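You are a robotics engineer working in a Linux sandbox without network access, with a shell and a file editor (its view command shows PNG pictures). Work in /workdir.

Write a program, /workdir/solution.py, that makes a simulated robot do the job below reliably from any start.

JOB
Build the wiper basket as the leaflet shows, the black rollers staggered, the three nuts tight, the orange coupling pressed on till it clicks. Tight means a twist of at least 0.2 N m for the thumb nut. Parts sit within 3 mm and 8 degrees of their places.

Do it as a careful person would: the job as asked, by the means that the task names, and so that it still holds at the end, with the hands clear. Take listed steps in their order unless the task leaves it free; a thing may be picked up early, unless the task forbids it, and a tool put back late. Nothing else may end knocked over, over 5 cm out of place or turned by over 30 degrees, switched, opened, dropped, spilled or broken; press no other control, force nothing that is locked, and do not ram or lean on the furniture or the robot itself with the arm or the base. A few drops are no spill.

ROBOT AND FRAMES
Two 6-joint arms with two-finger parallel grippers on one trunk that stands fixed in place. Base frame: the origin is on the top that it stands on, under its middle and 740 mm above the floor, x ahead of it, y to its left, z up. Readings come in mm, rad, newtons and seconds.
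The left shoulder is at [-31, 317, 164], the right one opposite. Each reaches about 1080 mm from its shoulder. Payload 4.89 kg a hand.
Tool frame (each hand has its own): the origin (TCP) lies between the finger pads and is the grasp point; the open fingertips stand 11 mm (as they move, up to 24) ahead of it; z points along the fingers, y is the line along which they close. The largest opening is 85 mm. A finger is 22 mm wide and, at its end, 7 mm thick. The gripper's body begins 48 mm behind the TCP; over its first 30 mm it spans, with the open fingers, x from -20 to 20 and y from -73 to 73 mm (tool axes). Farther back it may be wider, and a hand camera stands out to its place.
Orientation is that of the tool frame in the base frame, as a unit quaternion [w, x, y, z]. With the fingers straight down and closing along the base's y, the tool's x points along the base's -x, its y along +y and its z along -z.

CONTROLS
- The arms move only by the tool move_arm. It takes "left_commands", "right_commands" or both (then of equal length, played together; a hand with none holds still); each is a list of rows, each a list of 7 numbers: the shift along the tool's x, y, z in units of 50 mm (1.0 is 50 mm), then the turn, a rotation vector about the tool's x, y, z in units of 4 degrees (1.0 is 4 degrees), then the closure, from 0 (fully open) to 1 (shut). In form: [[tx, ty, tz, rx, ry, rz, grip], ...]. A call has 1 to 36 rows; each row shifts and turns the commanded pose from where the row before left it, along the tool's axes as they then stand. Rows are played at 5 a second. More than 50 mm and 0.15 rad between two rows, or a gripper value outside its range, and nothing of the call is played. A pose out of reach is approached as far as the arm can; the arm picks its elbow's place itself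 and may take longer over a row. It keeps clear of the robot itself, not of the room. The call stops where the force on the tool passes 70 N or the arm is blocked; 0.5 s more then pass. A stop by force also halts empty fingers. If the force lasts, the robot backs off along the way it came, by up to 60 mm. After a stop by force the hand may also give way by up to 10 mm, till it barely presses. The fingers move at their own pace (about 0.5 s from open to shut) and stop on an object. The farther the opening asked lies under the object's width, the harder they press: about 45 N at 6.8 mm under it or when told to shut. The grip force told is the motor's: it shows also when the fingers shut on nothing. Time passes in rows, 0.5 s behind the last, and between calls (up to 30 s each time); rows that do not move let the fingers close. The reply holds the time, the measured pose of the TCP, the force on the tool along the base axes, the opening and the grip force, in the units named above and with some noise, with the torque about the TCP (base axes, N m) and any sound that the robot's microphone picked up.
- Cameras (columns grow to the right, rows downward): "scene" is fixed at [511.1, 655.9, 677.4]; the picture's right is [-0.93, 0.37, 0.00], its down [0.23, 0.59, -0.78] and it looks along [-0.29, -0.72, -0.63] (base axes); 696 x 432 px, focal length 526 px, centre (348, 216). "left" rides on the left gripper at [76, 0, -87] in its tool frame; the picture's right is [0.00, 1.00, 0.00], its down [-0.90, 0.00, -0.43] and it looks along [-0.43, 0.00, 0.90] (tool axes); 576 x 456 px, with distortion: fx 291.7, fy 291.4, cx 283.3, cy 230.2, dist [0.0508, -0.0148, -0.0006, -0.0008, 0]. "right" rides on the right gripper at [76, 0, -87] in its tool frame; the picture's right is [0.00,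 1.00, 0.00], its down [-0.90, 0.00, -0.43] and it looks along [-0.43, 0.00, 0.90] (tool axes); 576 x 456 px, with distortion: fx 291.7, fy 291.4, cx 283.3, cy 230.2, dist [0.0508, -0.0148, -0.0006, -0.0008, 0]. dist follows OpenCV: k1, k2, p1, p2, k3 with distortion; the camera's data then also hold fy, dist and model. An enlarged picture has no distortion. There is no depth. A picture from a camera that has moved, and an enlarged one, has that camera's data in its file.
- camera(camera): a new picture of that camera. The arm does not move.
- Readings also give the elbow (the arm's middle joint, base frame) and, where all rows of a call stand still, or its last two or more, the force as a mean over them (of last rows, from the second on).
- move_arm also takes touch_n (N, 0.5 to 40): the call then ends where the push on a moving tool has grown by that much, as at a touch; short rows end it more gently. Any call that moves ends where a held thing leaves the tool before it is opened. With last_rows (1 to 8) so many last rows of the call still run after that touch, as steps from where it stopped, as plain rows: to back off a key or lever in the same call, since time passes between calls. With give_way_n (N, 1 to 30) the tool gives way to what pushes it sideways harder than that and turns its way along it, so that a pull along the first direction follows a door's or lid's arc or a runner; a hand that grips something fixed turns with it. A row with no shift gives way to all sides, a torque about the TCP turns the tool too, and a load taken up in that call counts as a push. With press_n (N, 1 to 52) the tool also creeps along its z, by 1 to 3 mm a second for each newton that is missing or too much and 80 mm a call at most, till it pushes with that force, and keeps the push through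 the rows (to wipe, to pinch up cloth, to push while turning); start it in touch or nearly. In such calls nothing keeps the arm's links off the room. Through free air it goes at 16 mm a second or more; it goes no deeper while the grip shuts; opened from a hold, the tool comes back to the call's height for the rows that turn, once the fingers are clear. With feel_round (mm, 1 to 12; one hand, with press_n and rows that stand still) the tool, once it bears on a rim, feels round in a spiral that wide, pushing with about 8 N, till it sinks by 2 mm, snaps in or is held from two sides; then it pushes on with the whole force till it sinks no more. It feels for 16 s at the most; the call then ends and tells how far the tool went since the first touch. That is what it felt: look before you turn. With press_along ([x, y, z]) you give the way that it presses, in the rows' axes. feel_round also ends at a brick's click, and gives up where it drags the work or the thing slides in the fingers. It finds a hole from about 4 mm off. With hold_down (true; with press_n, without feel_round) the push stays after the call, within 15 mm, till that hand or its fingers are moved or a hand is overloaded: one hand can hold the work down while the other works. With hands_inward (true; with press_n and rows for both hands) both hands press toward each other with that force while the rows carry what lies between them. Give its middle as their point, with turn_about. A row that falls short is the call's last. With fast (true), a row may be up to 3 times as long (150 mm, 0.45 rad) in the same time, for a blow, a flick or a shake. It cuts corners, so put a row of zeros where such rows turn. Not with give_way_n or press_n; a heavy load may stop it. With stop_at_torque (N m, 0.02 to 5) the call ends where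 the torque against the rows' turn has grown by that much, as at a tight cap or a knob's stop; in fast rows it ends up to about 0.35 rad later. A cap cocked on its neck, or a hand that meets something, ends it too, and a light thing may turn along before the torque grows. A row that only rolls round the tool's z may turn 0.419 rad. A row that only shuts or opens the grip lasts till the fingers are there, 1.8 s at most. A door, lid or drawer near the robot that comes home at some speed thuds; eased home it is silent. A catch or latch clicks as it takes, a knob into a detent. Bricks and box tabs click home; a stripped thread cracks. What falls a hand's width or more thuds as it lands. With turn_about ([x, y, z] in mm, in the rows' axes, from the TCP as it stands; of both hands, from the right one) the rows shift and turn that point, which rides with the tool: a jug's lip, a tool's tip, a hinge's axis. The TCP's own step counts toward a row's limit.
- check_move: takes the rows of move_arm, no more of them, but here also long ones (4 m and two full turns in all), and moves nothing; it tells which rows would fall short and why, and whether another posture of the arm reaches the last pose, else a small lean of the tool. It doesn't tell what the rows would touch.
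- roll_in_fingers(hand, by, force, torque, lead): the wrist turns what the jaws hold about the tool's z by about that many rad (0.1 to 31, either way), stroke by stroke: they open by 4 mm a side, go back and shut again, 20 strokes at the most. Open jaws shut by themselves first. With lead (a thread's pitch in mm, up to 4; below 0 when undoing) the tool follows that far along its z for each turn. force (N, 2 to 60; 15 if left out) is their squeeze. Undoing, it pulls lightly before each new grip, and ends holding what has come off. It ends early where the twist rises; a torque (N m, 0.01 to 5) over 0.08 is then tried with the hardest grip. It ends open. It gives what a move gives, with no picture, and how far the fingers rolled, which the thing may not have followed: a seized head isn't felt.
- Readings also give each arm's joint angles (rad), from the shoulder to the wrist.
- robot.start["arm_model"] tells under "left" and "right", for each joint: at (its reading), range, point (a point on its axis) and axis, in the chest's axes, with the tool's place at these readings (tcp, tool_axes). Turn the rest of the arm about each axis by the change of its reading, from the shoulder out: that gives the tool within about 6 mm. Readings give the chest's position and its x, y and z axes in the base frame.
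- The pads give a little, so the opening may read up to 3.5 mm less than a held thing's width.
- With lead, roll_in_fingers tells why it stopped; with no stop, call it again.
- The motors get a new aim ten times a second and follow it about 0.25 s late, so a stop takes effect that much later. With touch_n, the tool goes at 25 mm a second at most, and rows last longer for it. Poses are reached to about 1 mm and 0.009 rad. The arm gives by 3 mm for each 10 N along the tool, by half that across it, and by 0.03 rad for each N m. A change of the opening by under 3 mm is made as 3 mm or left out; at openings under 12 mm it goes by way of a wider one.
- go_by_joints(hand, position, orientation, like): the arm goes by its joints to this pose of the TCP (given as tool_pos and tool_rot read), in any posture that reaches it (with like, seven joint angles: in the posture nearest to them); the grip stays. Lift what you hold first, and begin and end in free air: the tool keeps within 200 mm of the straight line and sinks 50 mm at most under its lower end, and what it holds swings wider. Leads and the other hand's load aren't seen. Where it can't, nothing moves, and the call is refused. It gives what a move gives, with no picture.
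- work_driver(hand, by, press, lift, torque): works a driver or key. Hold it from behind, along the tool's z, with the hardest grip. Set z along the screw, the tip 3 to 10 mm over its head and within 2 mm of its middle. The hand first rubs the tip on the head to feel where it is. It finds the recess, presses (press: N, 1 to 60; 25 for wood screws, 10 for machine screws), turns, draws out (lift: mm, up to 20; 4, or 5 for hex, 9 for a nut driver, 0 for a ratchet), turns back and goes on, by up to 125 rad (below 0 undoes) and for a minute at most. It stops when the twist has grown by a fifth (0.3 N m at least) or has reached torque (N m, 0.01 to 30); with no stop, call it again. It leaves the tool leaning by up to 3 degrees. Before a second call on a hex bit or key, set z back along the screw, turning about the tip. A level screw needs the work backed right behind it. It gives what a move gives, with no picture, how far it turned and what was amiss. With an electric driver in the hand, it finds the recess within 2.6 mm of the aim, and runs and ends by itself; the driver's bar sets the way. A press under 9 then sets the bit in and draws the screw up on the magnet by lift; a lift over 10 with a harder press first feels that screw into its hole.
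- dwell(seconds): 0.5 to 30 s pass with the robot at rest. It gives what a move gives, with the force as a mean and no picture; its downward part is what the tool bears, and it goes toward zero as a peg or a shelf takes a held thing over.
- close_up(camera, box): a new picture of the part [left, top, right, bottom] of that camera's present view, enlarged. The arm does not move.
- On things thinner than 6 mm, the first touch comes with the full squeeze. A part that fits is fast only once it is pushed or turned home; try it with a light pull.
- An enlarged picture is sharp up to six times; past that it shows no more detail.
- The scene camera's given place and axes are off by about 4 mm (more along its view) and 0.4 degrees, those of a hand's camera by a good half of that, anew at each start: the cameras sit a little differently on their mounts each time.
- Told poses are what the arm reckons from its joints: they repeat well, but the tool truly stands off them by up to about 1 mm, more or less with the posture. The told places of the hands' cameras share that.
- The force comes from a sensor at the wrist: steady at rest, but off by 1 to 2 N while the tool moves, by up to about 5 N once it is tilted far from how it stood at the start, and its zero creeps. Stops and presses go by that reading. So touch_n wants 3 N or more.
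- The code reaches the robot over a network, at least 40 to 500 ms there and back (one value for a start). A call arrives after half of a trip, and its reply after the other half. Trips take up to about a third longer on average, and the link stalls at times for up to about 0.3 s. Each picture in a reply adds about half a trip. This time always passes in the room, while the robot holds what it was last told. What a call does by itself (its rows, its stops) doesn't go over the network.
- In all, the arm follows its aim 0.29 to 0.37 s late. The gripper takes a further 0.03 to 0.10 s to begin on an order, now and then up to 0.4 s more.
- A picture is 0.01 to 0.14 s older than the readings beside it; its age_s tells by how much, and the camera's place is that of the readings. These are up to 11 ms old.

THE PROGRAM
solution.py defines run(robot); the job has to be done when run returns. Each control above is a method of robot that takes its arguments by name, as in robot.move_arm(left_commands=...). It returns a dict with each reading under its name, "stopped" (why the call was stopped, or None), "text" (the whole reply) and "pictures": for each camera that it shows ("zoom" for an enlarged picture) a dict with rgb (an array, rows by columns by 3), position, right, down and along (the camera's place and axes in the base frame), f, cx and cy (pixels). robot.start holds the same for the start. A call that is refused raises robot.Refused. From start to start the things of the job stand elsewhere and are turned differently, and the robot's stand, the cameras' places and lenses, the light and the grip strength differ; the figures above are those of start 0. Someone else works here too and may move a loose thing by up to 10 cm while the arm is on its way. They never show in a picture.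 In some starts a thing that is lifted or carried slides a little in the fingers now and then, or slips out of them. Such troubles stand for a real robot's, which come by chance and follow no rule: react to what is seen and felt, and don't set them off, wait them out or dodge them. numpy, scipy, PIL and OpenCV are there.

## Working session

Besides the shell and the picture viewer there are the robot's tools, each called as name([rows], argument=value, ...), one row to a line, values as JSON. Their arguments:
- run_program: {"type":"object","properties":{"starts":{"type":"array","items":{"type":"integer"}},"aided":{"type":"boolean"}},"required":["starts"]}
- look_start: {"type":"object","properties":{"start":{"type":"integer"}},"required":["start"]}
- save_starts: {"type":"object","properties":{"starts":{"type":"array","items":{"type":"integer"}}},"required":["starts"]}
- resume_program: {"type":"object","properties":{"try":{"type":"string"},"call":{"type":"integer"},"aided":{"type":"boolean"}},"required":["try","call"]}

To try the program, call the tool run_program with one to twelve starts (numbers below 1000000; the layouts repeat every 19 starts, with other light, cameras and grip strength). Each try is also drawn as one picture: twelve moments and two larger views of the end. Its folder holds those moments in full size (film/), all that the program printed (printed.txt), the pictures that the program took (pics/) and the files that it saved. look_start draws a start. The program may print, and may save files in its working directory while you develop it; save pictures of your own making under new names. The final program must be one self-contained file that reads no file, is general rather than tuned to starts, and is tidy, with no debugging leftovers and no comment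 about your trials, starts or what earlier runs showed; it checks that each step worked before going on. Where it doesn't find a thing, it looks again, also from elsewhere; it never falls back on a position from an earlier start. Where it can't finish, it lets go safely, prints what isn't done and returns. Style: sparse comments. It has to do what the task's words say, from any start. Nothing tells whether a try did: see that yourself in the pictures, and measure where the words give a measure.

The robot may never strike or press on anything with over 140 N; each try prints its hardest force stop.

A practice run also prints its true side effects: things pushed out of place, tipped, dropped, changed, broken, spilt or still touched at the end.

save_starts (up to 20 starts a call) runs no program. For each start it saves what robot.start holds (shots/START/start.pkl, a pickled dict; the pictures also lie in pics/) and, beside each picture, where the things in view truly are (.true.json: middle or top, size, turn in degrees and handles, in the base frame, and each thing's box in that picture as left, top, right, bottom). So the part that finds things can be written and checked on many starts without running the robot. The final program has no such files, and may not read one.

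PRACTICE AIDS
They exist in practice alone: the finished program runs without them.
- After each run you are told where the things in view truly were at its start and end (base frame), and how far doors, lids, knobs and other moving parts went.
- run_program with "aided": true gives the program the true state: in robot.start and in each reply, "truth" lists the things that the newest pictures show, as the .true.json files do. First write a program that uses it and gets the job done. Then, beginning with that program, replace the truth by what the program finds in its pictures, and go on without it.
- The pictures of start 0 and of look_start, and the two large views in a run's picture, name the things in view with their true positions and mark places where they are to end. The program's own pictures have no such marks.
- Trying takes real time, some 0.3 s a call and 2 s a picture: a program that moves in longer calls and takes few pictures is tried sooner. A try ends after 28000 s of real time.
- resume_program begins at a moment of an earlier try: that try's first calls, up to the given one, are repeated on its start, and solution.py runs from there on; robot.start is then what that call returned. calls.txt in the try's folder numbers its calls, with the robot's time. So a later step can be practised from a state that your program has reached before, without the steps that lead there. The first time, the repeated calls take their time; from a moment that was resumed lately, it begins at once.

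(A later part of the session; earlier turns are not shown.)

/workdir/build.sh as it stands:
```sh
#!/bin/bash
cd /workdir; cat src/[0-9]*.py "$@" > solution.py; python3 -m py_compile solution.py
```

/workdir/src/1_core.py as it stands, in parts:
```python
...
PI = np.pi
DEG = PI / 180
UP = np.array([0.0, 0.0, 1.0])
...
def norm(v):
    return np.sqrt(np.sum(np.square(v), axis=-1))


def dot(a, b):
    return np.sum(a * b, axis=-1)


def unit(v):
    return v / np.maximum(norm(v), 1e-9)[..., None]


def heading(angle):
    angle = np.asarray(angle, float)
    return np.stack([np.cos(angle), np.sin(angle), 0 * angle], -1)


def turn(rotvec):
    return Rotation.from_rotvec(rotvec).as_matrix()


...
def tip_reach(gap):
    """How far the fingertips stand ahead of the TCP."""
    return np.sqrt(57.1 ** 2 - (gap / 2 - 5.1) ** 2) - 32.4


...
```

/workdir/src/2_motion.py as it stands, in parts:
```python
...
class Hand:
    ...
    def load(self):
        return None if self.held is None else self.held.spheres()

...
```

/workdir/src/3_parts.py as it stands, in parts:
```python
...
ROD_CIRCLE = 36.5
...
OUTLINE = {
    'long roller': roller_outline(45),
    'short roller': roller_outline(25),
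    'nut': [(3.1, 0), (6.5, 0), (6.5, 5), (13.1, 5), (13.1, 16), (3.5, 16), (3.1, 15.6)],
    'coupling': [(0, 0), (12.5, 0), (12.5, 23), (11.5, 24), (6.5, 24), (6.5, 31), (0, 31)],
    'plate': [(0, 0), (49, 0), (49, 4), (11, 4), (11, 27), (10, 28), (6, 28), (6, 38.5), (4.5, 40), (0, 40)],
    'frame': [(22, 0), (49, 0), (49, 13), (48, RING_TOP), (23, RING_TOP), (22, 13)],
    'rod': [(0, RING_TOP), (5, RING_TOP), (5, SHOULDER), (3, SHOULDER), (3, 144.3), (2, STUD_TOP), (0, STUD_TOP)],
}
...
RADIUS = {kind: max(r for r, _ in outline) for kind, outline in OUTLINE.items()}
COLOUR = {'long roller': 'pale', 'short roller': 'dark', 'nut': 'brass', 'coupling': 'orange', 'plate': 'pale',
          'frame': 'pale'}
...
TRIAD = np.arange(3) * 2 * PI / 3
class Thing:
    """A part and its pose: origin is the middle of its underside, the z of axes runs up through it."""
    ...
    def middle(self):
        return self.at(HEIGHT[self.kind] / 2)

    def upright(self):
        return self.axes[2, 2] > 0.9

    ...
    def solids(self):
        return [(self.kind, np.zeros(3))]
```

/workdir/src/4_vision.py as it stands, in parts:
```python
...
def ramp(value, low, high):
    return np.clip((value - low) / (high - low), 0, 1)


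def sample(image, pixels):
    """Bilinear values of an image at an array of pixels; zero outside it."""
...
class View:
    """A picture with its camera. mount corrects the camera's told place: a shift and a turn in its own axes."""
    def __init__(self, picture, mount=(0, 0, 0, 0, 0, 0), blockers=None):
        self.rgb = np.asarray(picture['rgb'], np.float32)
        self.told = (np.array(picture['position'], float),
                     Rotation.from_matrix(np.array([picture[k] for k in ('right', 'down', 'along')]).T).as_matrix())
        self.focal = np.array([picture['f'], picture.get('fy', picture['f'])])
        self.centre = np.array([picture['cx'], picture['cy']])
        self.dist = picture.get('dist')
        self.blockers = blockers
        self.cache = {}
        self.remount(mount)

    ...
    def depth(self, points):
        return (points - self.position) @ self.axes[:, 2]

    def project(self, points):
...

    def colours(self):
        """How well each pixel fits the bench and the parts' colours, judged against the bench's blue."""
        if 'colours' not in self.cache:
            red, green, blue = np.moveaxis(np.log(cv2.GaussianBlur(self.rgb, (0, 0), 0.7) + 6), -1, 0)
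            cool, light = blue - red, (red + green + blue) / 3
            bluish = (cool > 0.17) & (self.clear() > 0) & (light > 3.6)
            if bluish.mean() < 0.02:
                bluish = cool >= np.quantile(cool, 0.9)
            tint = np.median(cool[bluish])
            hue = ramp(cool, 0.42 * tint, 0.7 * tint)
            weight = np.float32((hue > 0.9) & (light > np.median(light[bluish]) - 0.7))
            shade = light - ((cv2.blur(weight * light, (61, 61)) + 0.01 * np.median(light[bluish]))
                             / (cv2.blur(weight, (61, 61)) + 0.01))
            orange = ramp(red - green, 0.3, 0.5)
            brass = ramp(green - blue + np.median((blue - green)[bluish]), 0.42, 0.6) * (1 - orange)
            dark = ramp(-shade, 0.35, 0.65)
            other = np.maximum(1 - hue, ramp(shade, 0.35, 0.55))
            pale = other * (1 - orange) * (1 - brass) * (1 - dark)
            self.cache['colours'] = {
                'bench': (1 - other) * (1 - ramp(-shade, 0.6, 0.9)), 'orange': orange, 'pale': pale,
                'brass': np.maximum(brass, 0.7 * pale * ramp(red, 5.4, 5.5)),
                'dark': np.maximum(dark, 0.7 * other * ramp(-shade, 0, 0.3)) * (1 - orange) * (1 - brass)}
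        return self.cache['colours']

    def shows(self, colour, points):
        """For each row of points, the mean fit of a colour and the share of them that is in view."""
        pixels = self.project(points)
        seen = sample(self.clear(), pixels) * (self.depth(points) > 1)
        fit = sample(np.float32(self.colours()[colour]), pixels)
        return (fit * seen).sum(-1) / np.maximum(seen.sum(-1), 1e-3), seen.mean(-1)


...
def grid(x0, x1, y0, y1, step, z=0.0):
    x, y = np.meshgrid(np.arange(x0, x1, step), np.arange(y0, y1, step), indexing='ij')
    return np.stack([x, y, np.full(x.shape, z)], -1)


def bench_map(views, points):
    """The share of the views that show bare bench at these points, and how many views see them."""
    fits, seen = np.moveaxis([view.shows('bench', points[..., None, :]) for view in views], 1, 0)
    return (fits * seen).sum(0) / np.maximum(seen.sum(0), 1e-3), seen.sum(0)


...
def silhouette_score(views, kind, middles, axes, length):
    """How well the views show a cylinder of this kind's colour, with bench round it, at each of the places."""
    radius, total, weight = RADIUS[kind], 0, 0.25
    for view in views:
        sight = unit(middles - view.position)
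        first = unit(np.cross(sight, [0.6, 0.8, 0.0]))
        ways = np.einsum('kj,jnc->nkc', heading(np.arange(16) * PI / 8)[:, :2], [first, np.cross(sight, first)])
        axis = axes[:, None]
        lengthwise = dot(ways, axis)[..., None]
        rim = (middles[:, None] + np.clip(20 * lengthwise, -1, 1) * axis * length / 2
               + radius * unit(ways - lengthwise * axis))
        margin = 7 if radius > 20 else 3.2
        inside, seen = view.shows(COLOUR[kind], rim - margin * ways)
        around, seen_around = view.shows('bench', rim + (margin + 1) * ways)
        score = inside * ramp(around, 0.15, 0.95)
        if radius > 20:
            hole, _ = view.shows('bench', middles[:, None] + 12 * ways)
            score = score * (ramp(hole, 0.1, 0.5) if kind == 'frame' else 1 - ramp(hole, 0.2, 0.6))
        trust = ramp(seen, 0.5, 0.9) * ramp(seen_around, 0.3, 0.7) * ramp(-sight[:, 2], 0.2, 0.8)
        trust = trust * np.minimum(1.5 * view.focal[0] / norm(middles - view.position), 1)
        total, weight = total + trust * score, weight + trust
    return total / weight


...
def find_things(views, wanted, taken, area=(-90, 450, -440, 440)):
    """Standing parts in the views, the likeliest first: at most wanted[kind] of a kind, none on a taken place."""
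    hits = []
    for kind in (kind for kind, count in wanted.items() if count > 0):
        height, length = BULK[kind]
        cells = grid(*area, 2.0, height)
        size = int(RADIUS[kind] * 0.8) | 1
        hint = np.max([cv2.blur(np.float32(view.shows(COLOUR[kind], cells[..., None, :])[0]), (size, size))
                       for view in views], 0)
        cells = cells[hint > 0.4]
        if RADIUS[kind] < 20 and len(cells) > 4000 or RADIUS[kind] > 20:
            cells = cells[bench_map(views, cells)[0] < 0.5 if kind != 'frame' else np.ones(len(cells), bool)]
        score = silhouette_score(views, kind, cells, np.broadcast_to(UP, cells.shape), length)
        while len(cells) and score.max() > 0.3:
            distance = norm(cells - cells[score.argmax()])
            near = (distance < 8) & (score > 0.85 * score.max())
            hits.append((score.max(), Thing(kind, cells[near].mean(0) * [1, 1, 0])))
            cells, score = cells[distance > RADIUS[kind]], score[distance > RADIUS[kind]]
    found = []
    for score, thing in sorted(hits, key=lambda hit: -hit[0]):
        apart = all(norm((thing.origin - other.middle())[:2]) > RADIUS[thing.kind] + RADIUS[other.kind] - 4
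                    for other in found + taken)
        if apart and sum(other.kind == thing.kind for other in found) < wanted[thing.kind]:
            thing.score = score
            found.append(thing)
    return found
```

View /workdir/view/a.png

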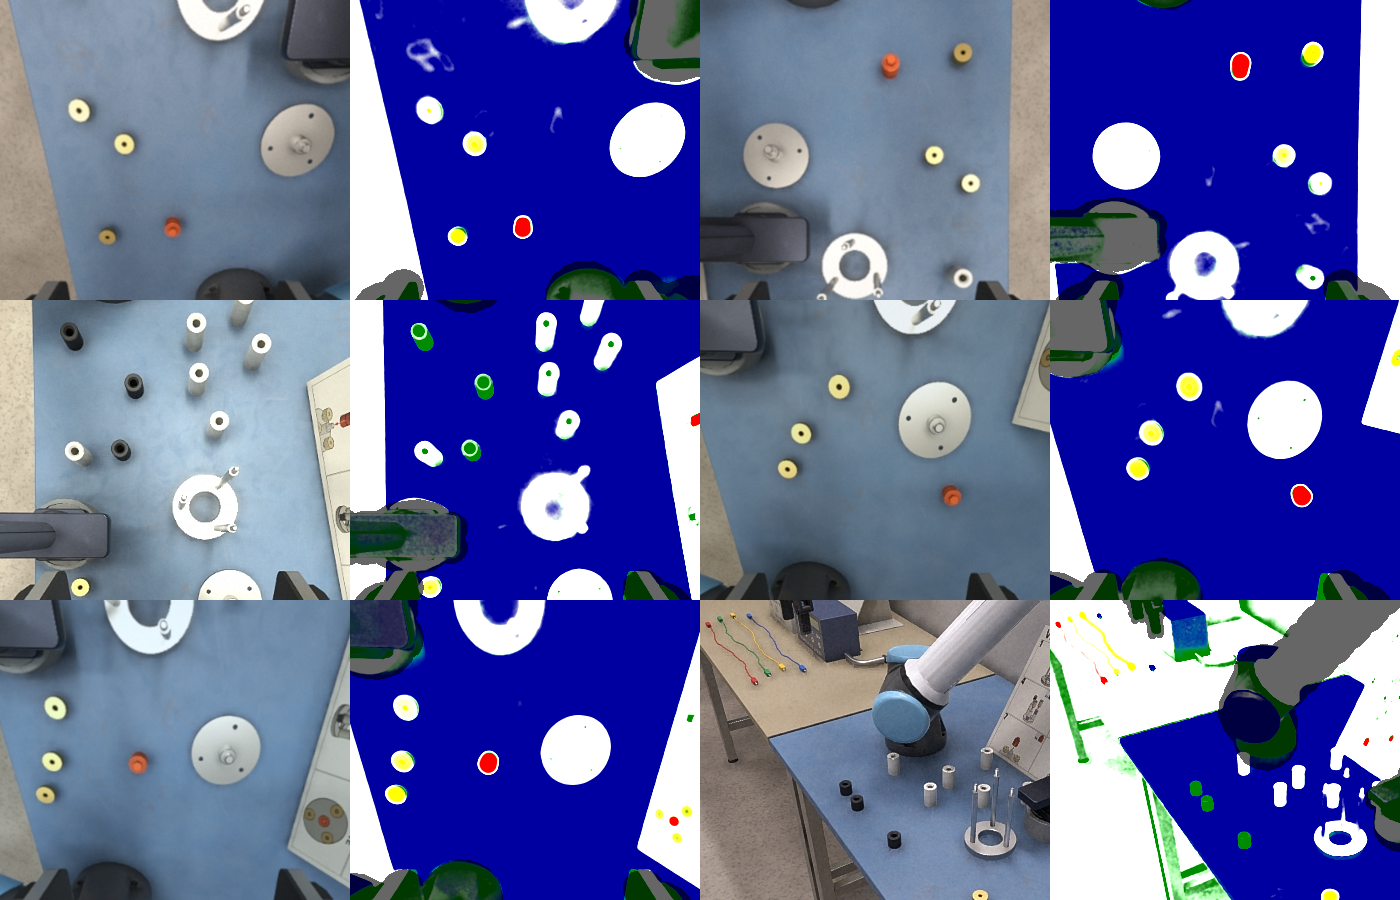

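```bash
cd /workdir; python3 - <<'E'
s=open('src/4_vision.py').read()
s=s.replace("hue = ramp(cool, 0.42 * tint, 0.7 * tint)","hue = ramp(cool, 0.3 * tint, 0.58 * tint)")
s=s.replace("np.median((blue - green)[bluish]), 0.42, 0.6)","np.median((blue - green)[bluish]), 0.24, 0.34)")
s=s.replace("other = np.maximum(1 - hue, ramp(shade, 0.35, 0.55))","other = np.maximum(1 - hue, ramp(shade, 0.4, 0.6))")
s=s.replace("""'brass': np.maximum(brass, 0.7 * pale * ramp(red, 5.4, 5.5)),
                'dark': np.maximum(dark, 0.7 * other * ramp(-shade, 0, 0.3)) * (1 - orange) * (1 - brass)}""","""'brass': np.maximum(brass, 0.5 * pale * ramp(red, 5.4, 5.5)),
                'dark': np.maximum(dark, other * ramp(-shade, -0.1, 0.2)) * (1 - orange) * (1 - brass)}""")
s=s.replace("""        inside, seen = view.shows(COLOUR[kind], rim - margin * ways)
""","""        bare, seen = view.shows('bench', rim - margin * ways)
        colour, _ = view.shows(COLOUR[kind], rim - (margin + 3) * ways)
""")
s=s.replace("score = inside * ramp(around, 0.15, 0.95)","score = (1 - bare) * ramp(colour, 0.1, 0.8) * ramp(around, 0.15, 0.95)")
s=s.replace("hole, _ = view.shows('bench', middles[:, None] + 12 * ways)","hole, _ = view.shows('bench', middles[:, None] + 9 * ways)")
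open('src/4_vision.py','w').write(s)
E
./build.sh; python3 tsurvey.py | grep -v leaflet
```

```text
   15 fr0.93/2 pl0.89/1 lo0.83/2 lo0.81/2 lo0.78/1 lo0.78/2 co0.74/2 lo0.74/2 nu0.74/2 lo0.71/1 nu0.67/2 sh0.66/1 nu0.65/1 sh0.59/2 sh0.57/1
   16 pl0.92/3 fr0.87/2 lo0.78/3 lo0.75/1 nu0.74/3 lo0.73/1 lo0.73/1 sh0.72/2 lo0.72/2 co0.71/4 nu0.71/4 lo0.69/1 nu0.68/2 sh0.68/3 sh0.67/0 lo0.30/?[392.  97.]
   15 co0.87/2 pl0.84/3 fr0.80/2 nu0.75/2 lo0.74/3 nu0.74/1 lo0.73/1 lo0.71/1 lo0.69/2 nu0.65/1 lo0.65/1 lo0.63/2 sh0.59/2 sh0.59/1 sh0.54/2
   15 pl0.92/1 fr0.90/1 nu0.78/3 nu0.77/3 lo0.76/3 co0.76/4 lo0.69/3 nu0.69/3 lo0.66/5 lo0.65/2 lo0.62/2 lo0.62/1 sh0.56/1 sh0.54/1 sh0.47/2
   16 pl0.93/2 fr0.82/3 nu0.79/1 nu0.78/1 nu0.78/1 co0.71/2 sh0.70/?[ 24. 104.] lo0.67/4 lo0.66/3 sh0.63/6 lo0.63/1 lo0.62/6 lo0.58/2 sh0.55/5 lo0.51/3 lo0.31/?[376. -98.]
   16 fr0.92/1 pl0.91/2 nu0.87/1 nu0.82/1 nu0.78/1 co0.77/2 lo0.77/3 lo0.74/3 lo0.71/3 lo0.69/3 lo0.65/3 sh0.62/3 sh0.60/3 lo0.59/2 sh0.59/2 lo0.34/?[ 430. -167.]
   15 fr0.93/4 pl0.91/3 nu0.87/3 nu0.83/1 lo0.83/4 lo0.78/?[ -19. -220.] lo0.78/1 nu0.76/2 lo0.75/1 co0.74/1 lo0.71/3 lo0.71/1 sh0.68/?[263. -56.] sh0.64/1 sh0.63/1
   17 pl0.93/3 nu0.89/?[ 172. -207.] co0.88/?[ 238. -268.] nu0.88/2 fr0.79/1 lo0.72/1 sh0.71/2 lo0.70/4 lo0.67/3 lo0.65/2 sh0.65/3 lo0.63/1 lo0.61/1 sh0.58/0 nu0.56/3 lo0.35/?[361. 218.] lo0.35/?[ 429. -171.]
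```

```bash
cd /workdir; python3 - <<'E'
s=open('src/4_vision.py').read()
s=s.replace("""        if RADIUS[kind] < 20 and len(cells) > 4000 or RADIUS[kind] > 20:
            cells = cells[bench_map(views, cells)[0] < 0.5 if kind != 'frame' else np.ones(len(cells), bool)]
""","")
s=s.replace("while len(cells) and score.max() > 0.3:","while len(cells) and score.max() > 0.38:")
open('src/4_vision.py','w').write(s)
s=open('src/3_parts.py').read()
s=s.replace("""    'rod': [""","""    'hole': [(3.5, 4)],
    'rod': [""")
s=s.replace("""        return [(self.kind, np.zeros(3))]
""","""        \"\"\"The turned pieces that it consists of, each with its place in the thing's own frame.\"\"\"
        extra = {'frame': 'rod', 'plate': 'hole'}.get(self.kind)
        return [(self.kind, np.zeros(3))] + [(extra, ROD_CIRCLE * way) for way in heading(TRIAD) if extra]
""")
open('src/3_parts.py','w').write(s)
E
cat > src/5_fit.py <<'E'


# ---------------------------------------------------------------- measuring things by their edges

def cross_section(outline):
    """The material of a turned piece on a 0.1 mm raster (height by radius), a hair smaller than it is."""
    mask = np.zeros((1500, 520), np.uint8)
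    cv2.fillPoly(mask, [np.int32(np.round(10 * np.array(outline))) + [0, 10]], 1)
    return cv2.erode(mask, np.ones((5, 5), np.uint8)) > 0


SECTION = {kind: cross_section(outline) for kind, outline in OUTLINE.items()}


def hidden_by(thing, points, eye):
    """Which of the points (base frame) the thing hides from the eye."""
    steps = np.r_[0.5, 1, 1.6, 2.4, np.arange(3.5, 170, 2.5)]
    rays = (points[:, None] + steps[:, None] * unit(eye - points)[:, None] - thing.origin) @ thing.axes
    hidden = np.zeros(len(points), bool)
    for kind, place in thing.solids():
        local = rays - place
        row = np.clip(local[..., 2] * 10 + 10.5, 0, 1499).astype(int)
        column = np.clip(np.hypot(local[..., 0], local[..., 1]) * 10 + 0.5, 0, 519).astype(int)
        hidden |= SECTION[kind][row, column].any(1)
    return hidden


def visible_edges(thing, view, only=None):
    """Points on the edges that the view should show, and the edges' directions, in the thing's own frame."""
    eye = (view.position - thing.origin) @ thing.axes
    points, ways = [], []
    for kind, place in thing.solids():
        if only is not None and not only(kind, place):
            continue
        outline = OUTLINE[kind]
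        for (r, z), (r2, z2) in zip(outline, outline[1:] + outline[:1]):
            if r > 0:
                angles = np.linspace(0, 2 * PI, int(np.clip(7 * r, 28, 130)), endpoint=False)
                points.append(place + r * heading(angles) + z * UP)
                ways.append(heading(angles + PI / 2))
            sight = eye - place
            if r == r2 and 0 < r < norm(sight[:2]) and z2 > z + 2:
                heights = np.linspace(z + 0.7, z2 - 0.7, int(np.clip(z2 - z, 4, 30)))[:, None]
                for sign in (-1, 1):
                    side = heading(np.arctan2(sight[1], sight[0]) + sign * np.arccos(r / norm(sight[:2])))
                    points.append(place + r * side + heights * UP)
                    ways.append(np.tile(UP, (len(heights), 1)))
    points, ways = np.concatenate(points), np.concatenate(ways)
    world = thing.origin + points @ thing.axes.T
    keep = (world[:, 2] > -1) & view.free_sight(world)
    keep[keep] = ~hidden_by(thing, world[keep], view.position)
    return points[keep], ways[keep]


def edge_pixels(thing, view, points, ways):
    pixels = view.project(thing.origin + points @ thing.axes.T)
    along = unit(view.project(thing.origin + (points + 0.1 * ways) @ thing.axes.T) - pixels)
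    return pixels, along[:, ::-1] * [1, -1]


def edge_strength(view, pixels, normals, blur):
    """The colour step across each normal, in units of the picture's grain."""
    if blur not in view.cache:
        smooth = cv2.GaussianBlur(np.sqrt(view.rgb + 4), (0, 0), blur)
        slopes = [cv2.Sobel(smooth, cv2.CV_32F, *order, ksize=3) / 8 for order in ((1, 0), (0, 1))]
        grain = max(np.median(norm(slopes[0][::3, ::3])), 0.035 / blur)
        view.cache[blur] = [slope / grain for slope in slopes]
    across, down = (sample(slope, pixels) for slope in view.cache[blur])
    return norm(across * normals[..., :1] + down * normals[..., 1:])


def scale_of(thing, view):
    """Pixels per mm at the thing."""
    return view.focal[0] / max(view.depth(thing.middle()), 30)


def search(thing, view, shifts, only=None):
    """Moves the thing by the shift at which its edges fit the view best; gives that fit."""
    points, ways = visible_edges(thing, view, only)
    if len(points) < 10:
        return 0.0
    step = len(points) // 300 + 1
    points, ways = points[::step], ways[::step]
    normals = edge_pixels(thing, view, points, ways)[1]
    pixels = view.project(thing.origin + shifts[:, None] + points @ thing.axes.T)
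    blur = max(round(0.45 * scale_of(thing, view)), 1)
    strength = edge_strength(view, pixels, normals, blur)
    stray = edge_strength(view, pixels, normals[:, ::-1] * [1, -1], blur)
    score = (np.maximum(strength - 1.5 * stray, 0) / (strength + 8)).mean(1)
    thing.origin = thing.origin + shifts[score.argmax()]
    return score.max()


def match(thing, view, points, ways, reach):
    """For each edge point, the picture's edge within about reach pixels: pixels, normals and weights."""
    pixels, normals = edge_pixels(thing, view, points, ways)
    offsets = np.arange(-int(2.5 * reach) - 2, int(2.5 * reach) + 3.0)
    ray = pixels[:, None] + offsets[:, None] * normals[:, None]
    along = normals[:, None, ::-1] * [1.5, -1.5]
    profile = np.mean([edge_strength(view, ray + k * along, normals[:, None], 1.2) for k in (-1, 0, 1)], 0)
    before, here, after = profile[:, :-2], profile[:, 1:-1], profile[:, 2:]
    peak = (here > before) & (here >= after)
    place = offsets[1:-1] + 0.5 * (after - before) / np.where(peak, 2 * here - before - after, 1) * peak
    weights = peak * ramp(here, 2.0, 5.0) * (0.5 + here / (2 * here + 30) * 2) * np.exp(-0.5 * (place / reach) ** 2)
    total = weights.sum(1)
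    offset = (weights * place).sum(1) / np.maximum(total, 1e-9)
    return pixels + offset[:, None] * normals, normals, np.minimum(total, 1)


def least_squares(residuals, spread, rounds=2):
    """Gauss-Newton from zero; spread tells how far each unknown is expected to stray."""
    spread = np.asarray(spread, float)
    x = np.zeros(len(spread))
    for _ in range(rounds):
        error = residuals(x * spread)
        slope = np.array([residuals((x + 1e-3 * e) * spread) - error for e in np.eye(len(x))]).T / 1e-3
        x -= np.linalg.solve(slope.T @ slope + np.eye(len(x)), slope.T @ error + x)
    return x * spread


def nudged(thing, change):
    """Origin and axes after a shift and a turn about the thing's middle, both in the base frame."""
    spin = turn(change[3:])
    return thing.middle() + change[:3] + spin @ (thing.origin - thing.middle()), spin @ thing.axes


def misfit(origin, axes, view, points, targets, normals, weights):
    return np.sqrt(weights) * dot(view.project(origin + points @ axes.T) - targets, normals)


SLIDE = np.array([[5, 0, 0, 0, 0, 0], [0, 5, 0, 0, 0, 0]], float)
SLIDE_AND_SPIN = np.vstack([SLIDE, [0, 0, 0, 0, 0, 0.1]])


def refine(thing, view, freedoms, only=None, reach=1.2):
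    """Fits the thing to the view's edges along the freedoms (rows of shift and turn); gives the share that fits."""
    scale = scale_of(thing, view)
    for i, pixels in enumerate(np.geomspace(max(reach * scale, 1.3), 1.3, 10)):
        if i % 5 == 0:
            points, ways = visible_edges(thing, view, only)
            if len(points) < 10:
                return 0.0
        pairs = (points, *match(thing, view, points, ways, pixels))
        change = least_squares(lambda x: misfit(*nudged(thing, x @ freedoms), view, *pairs), np.ones(len(freedoms)), 1)
        thing.origin, thing.axes = nudged(thing, change @ freedoms)
    thing.pairs = pairs
    return float(pairs[-1].mean())


def best_spin(thing, view, only=None):
    """Turns a three-fold thing about its axis to where its edges fit best."""
    start, best = thing.axes, (-1, None)
    for angle in np.arange(-60, 60, 2.5) * DEG:
        thing.axes = start @ turn(angle * UP)
        best = max(best, (search(thing, view, np.zeros((1, 3)), only), angle))
    thing.axes = start @ turn(best[1] * UP)


def measure(thing, view, reach=12.0, spin=False):
    """Finds a thing that rests on the bench near its expected place; gives the share of its edges that fit."""
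    shifts = grid(-reach, reach + 0.1, -reach, reach + 0.1, 1.0).reshape(-1, 3)
    if spin:
        search(thing, view, shifts, lambda kind, place: kind == thing.kind)
        refine(thing, view, SLIDE, lambda kind, place: kind == thing.kind)
        best_spin(thing, view, lambda kind, place: kind != thing.kind)
    else:
        search(thing, view, shifts)
    round_thing = thing.upright() and len(thing.solids()) == 1
    return refine(thing, view, SLIDE if round_thing else SLIDE_AND_SPIN, reach=2.0 if spin else 1.2)
E
python3 - <<'E'
s=open('/workdir/src/4_vision.py').read()
s=s.replace('''    def colours(self):''','''    def free_sight(self, points):
        """Which points lie in the picture, with neither the fingers nor what they hold in the way."""
        pixels = self.project(points)
        free = np.all((pixels > 4) & (pixels < np.array(self.rgb.shape[1::-1]) - 5), -1)
        if self.fingers is not None:
            position, axes, gap = self.fingers
            eye, local = (self.position - position) @ axes, (points - position) @ axes
            rays = local[:, None] + np.linspace(0.01, 0.9, 60)[:, None] * (eye - local)[:, None]
            x, y, z = np.abs(rays[..., 0]), np.abs(rays[..., 1]) - gap / 2, rays[..., 2] - tip_reach(gap)
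            finger = (x < 12) & (y > -0.5) & (y < 15) & (z < 1)
            linkage = (x < 20.5) & (y > -3) & (y < 45) & (z < -35)
            free &= ~(finger | linkage).any(1)
        if self.load is not None:
            free &= ~hidden_by(self.load, points, self.position)
        return free

    def colours(self):''')
s=s.replace("""        self.blockers = blockers
""","""        self.blockers = blockers
        self.fingers = self.load = None
""")
open('/workdir/src/4_vision.py','w').write(s)
E
cat > ov.py <<'E'
def overlay(thing,view,only=None):
    im=np.clip(view.rgb,0,255).astype(np.uint8).copy()
    pts,ways=visible_edges(thing,view,only)
    if len(pts):
        w=match(thing,view,pts,ways,1.3)[2]
        for u,k in zip(edge_pixels(thing,view,pts,ways)[0],w):
            cv2.circle(im,(int(u[0]*16),int(u[1]*16)),14,(0,255,0) if k>.5 else (255,0,0),-1,cv2.LINE_AA,4)
    return im
E
cat > t.py <<'E'
from tsurvey import *
exec(open('ov.py').read())
from PIL import Image
ims=[]
for f,kind,xy in (('008','frame',(208,20)),('015','frame',(208,20)),('014','frame',(208,20)),('019','long roller',(216,171)),('026','plate',(212,-176)),('028','plate',(212,-176)),('033','nut',(125,-174)),('037','coupling',(237,-309)),('019','nut',(216,171))):
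    v=View(dv.load(f'runs/005_start2/pics/{f}_zoom')); th=Thing(kind,[xy[0]+3,xy[1]-4,0]); t=time.time()
    q=measure(th,v,spin=kind in('frame','plate'))
    print(f,kind,th.origin.round(2),round(np.arctan2(th.axes[1,0],th.axes[0,0])/DEG,2),round(q,2),round(time.time()-t,1),end=' -> ')
    q=refine(th,v,np.diag([5,5,5,.02,.02,.1])); print(th.origin.round(2),th.axes[:,2].round(3),round(q,2))
    ims.append(cv2.resize(overlay(th,v),(464,367),interpolation=cv2.INTER_AREA))
Image.fromarray(np.vstack([np.hstack(ims[i:i+3]) for i in (0,3,6)])).save('view/a.png')
E
./build.sh; python3 t.py
```

```text
008 frame [206.06  19.4    0.  ] 42.34 0.54 0.6 -> [205.93  17.79  -3.7 ] [ 0.004 -0.003  1.   ] 0.72
015 frame [205.56  18.31   0.  ] 42.1 0.53 0.3 -> [205.86  16.45  -1.72] [-0.004  0.014  1.   ] 0.55
014 frame [209.79  15.09   0.  ] 35.68 0.33 0.3 -> [208.25  17.54  -0.67] [ 0.01  -0.023  1.   ] 0.41
019 long roller [214.1  169.93   0.  ] 0.0 0.83 0.1 -> [213.96 170.01   0.29] [0.004 0.001 1.   ] 0.85
026 plate [ 210.72 -176.09    0.  ] -56.46 0.84 0.2 -> [ 2.1077e+02 -1.7594e+02 -2.0000e-01] [-0.004 -0.018  1.   ] 0.96
028 plate [ 210.74 -175.5     0.  ] -57.44 0.59 0.2 -> [ 211.52 -175.6     0.23] [-0.028  0.004  1.   ] 0.79
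033 nut [ 125.34 -174.57    0.  ] 0.0 0.54 0.1 -> [ 125.22 -174.87   -0.81] [-0.001 -0.007  1.   ] 0.63
037 coupling [ 237.68 -309.44    0.  ] 0.0 0.57 0.1 -> [ 237.84 -310.25   -0.36] [-0.002  0.021  1.   ] 0.6
019 nut [215.99 157.36   0.  ] 0.0 0.22 0.1 -> [218.24 158.67   1.12] [-0.139 -0.064  0.988] 0.21
```

View /workdir/view/a.png

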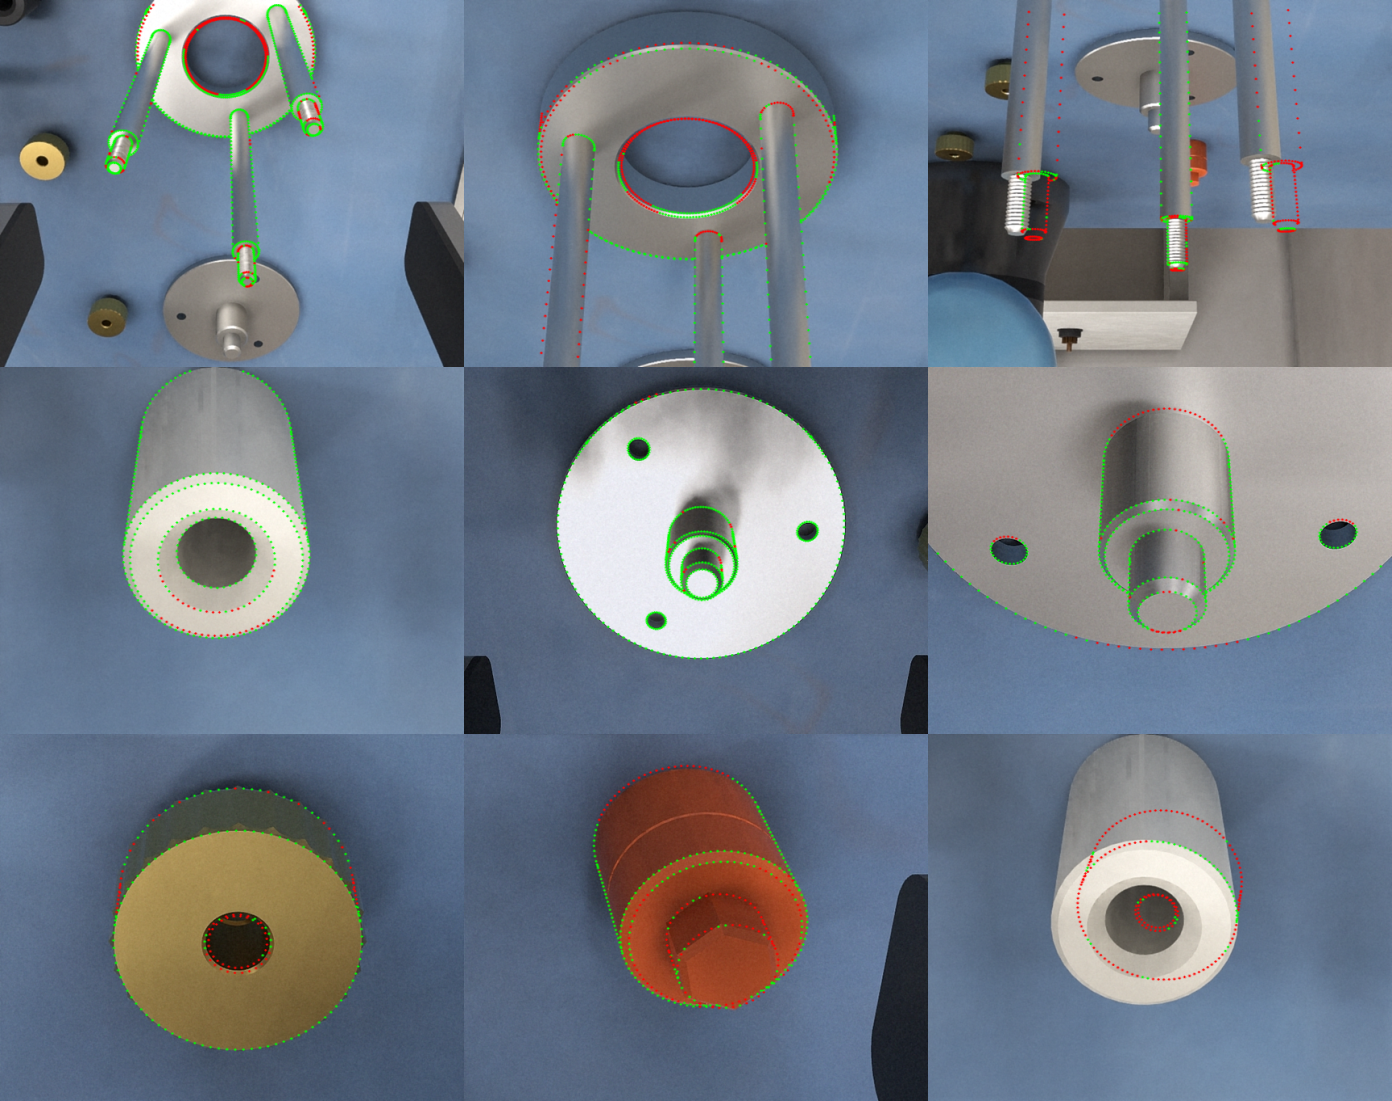

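```bash
cd /workdir && ls && cat src/1_core.py
```

```text
__pycache__
build.sh
dv.py
exp.py
fake.py
kin.py
m1.py
m2.py
mast.py
mast2.py
mont.py
ortho.py
ov.py
pics
runs
sheet.py
shots
solution.py
src
start0
t.py
tsurvey.py
view
"""Builds the wiper basket: nine rollers, top plate, three thumb nuts, drive coupling.

Lengths are in mm, angles in rad. A tool pose is (x, y, z, yaw, tilt): the jaws close along a level
line, the hand camera stands toward the azimuth yaw, and tilt leans the wrist toward the camera.
"""
import cv2
import numpy as np
from scipy.spatial.transform import Rotation

PI = np.pi
DEG = PI / 180
UP = np.array([0.0, 0.0, 1.0])
SIDE = {'left': 1, 'right': -1}
FULL_GAP = 85.0
CAMERA_AT = np.array([76.0, 0.0, -87.0])


class Trouble(Exception):
    """A step did not work."""


# ---------------------------------------------------------------- geometry

def wrap(angle, period=2 * PI):
    return (angle + period / 2) % period - period / 2


def norm(v):
    return np.sqrt(np.sum(np.square(v), axis=-1))


def dot(a, b):
    return np.sum(a * b, axis=-1)


def unit(v):
    return v / np.maximum(norm(v), 1e-9)[..., None]


def heading(angle):
    angle = np.asarray(angle, float)
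    return np.stack([np.cos(angle), np.sin(angle), 0 * angle], -1)


def turn(rotvec):
    return Rotation.from_rotvec(rotvec).as_matrix()


def tool_axes(pose):
    """Rotation matrices (columns x, y, z) of one pose or of an array of poses."""
    pose = np.asarray(pose, float)
    out, tilt = heading(pose[..., 3]), pose[..., 4, None]
    x = out * np.cos(tilt) - UP * np.sin(tilt)
    z = -out * np.sin(tilt) - UP * np.cos(tilt)
    return np.stack([x, np.cross(z, x), z], -1)


def pose_of(position, axes):
    yaw = np.arctan2(axes[0, 1], -axes[1, 1])
    return np.r_[position, yaw, np.arctan2(-axes[2, 0], -axes[2, 2])]


def shifted(pose, shift):
    return np.asarray(pose, float) + np.r_[shift, 0, 0]


def tip_reach(gap):
    """How far the fingertips stand ahead of the TCP."""
    return np.sqrt(57.1 ** 2 - (gap / 2 - 5.1) ** 2) - 32.4


def chain(a, b, radius, count):
    """Spheres (x, y, z, r) along the line from a to b."""
    share = np.linspace(0, 1, count)[:, None]
    centres = np.asarray(a)[..., None, :] * (1 - share) + np.asarray(b)[..., None, :] * share
    return np.concatenate([centres, np.full(centres.shape[:-1] + (1,), radius)], -1)


def hand_spheres(gap):
    """The gripper and its camera as spheres in the tool frame."""
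    y, z = gap / 2, tip_reach(gap)
    half = [(0, y + 24, z - 46, 12), (0, y / 2 + 42, z - 66, 13), (0, 58, z - 86, 15), (0, 18, -80, 24)]
    for x in (-1, 1):
        half += [(6.5 * x, y + 4, z - 5, 5.5), (5 * x, y + 7, z - 15, 8), (5 * x, y + 7, z - 29, 8),
                 (9 * x, y + 9, z - 44, 10), (10 * x, y / 2 + 11, z / 2 - 54, 10), (9 * x, 9, -60, 12)]
    half = np.array(half, float)
    rest = [(0, 0, -112, 41), (0, 0, -150, 42), (0, 0, -195, 42), (-41, 0, -86, 20), (-41, 0, -105, 20),
            (81, 0, -98, 20), (55, 0, -112, 13)]
    return np.concatenate([half, half * [1, -1, 1, 1], rest])


class Posture:
    """Joint angles and link spheres of one arm for an array of tool poses (elbow up, wrist ahead)."""

    def __init__(self, side, poses):
        poses = np.atleast_2d(poses)
        self.tcp, self.axes = poses[:, :3], tool_axes(poses)
        x, z = self.axes[..., 0], self.axes[..., 2]
        base = np.array([60.0, 420.0 * side, 164.0])
        wrist3 = self.tcp - 242 * z
        span = norm((wrist3 - base)[:, :2])
        swing = np.arctan2(*(wrist3 - base)[:, 1::-1].T) + side * np.arcsin(134 / np.maximum(span, 135))
        ahead = heading(swing)
        inward = side * np.cross(ahead, UP)

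        def leaning(angle):
            return np.sin(angle)[:, None] * ahead + np.cos(angle)[:, None] * UP

        link = leaning(wrap(np.arctan2(dot(z, ahead), z[:, 2]) - PI) + PI / 2)
        wrist2 = wrist3 - 100 * link
        out, rise = dot(wrist2 - base, ahead), wrist2[:, 2] - base[2]
        bend = np.arccos(np.clip((out ** 2 + rise ** 2 - 425 ** 2 - 392 ** 2) / (2 * 425 * 392), -1, 1))
        lift = np.arctan2(out, rise) - np.arctan2(392 * np.sin(bend), 425 + 392 * np.cos(bend))
        self.roll = -side * np.arctan2(dot(np.cross(-link, x), z), dot(-link, x))
        self.bend = bend
        self.ok = ((span > 160) & (bend > 0.3) & (bend < 2.73) & (lift > -1.5) & (np.abs(wrap(swing)) < 2.8)
                   & (np.abs(self.roll) < 2.95) & (np.abs(dot(z, inward)) < 0.93))
        shoulder = base + 138 * inward
        elbow = shoulder + 425 * leaning(lift)
        foot = np.broadcast_to(base, shoulder.shape)
        self.trunk = np.concatenate([chain(foot - 150 * UP, foot - 110 * UP, 76, 2),
                                     chain(foot - 70 * UP, foot + 10 * UP, 66, 3),
                                     chain(foot + 50 * inward, shoulder + 12 * inward, 68, 3),
                                     chain(shoulder, elbow, 56, 11)[:, 1:]], 1)
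        self.forearm = np.concatenate([chain(elbow, elbow - 131 * inward, 64, 4),
                                       chain(elbow - 131 * inward, wrist2 - 127 * inward, 44, 11)[:, 1:]], 1)
        self.wrist = np.concatenate([chain(wrist2 - 145 * inward, wrist2, 46, 4),
                                     chain(wrist2 - 20 * link, wrist3, 46, 4),
                                     chain(wrist3 - 20 * z, wrist3, 46, 2)], 1)

    def carry(self, spheres):
        """Spheres of the tool frame, in the base frame."""
        centres = self.tcp[:, None] + np.einsum('nij,kj->nki', self.axes, spheres[:, :3])
        radii = np.broadcast_to(spheres[:, 3:], centres.shape[:-1] + (1,))
        return np.concatenate([centres, radii], -1)

    def spheres(self, gap):
        return np.concatenate([self.trunk, self.forearm, self.wrist, self.carry(hand_spheres(gap))], 1)


def gap_between(a, b):
    """Least gap between two sets of spheres, for each pose."""
    squared = (np.sum(a[..., :3] ** 2, -1)[..., :, None] + np.sum(b[..., :3] ** 2, -1)[..., None, :]
               - 2 * a[..., :3] @ np.swapaxes(b[..., :3], -1, -2))
    return (np.sqrt(np.maximum(squared, 0)) - a[..., :, None, 3] - b[..., None, :, 3]).min((-1, -2))


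def gap_to_posts(spheres, posts):
    """Least gap between spheres and upright cylinders (x, y, radius, bottom, top), for each pose."""
    if not len(posts):
        return np.full(len(spheres), np.inf)
    s, p = spheres[..., None, :], np.asarray(posts, float)
    across = np.hypot(s[..., 0] - p[:, 0], s[..., 1] - p[:, 1]) - p[:, 2]
    along = np.maximum(s[..., 2] - p[:, 4], p[:, 3] - s[..., 2])
    gap = np.hypot(np.maximum(across, 0), np.maximum(along, 0)) + np.minimum(np.maximum(across, along), 0)
    return (gap - s[..., 3]).min((-1, -2))


MAST_POSTS = [(0, 0, 51, 0, 50), (0, 0, 44, 50, 90), (-80, 0, 37, 86, 122), (-35, 0, 30, 86, 106),
              (10, 0, 30, 86, 106), (40, 0, 30, 86, 106), (62, 12, 17, 86, 106), (62, -12, 17, 86, 106)]
MAST_POLE = chain([0, 0, 105.0], [-155, 0, 810.0], 22, 30)
```

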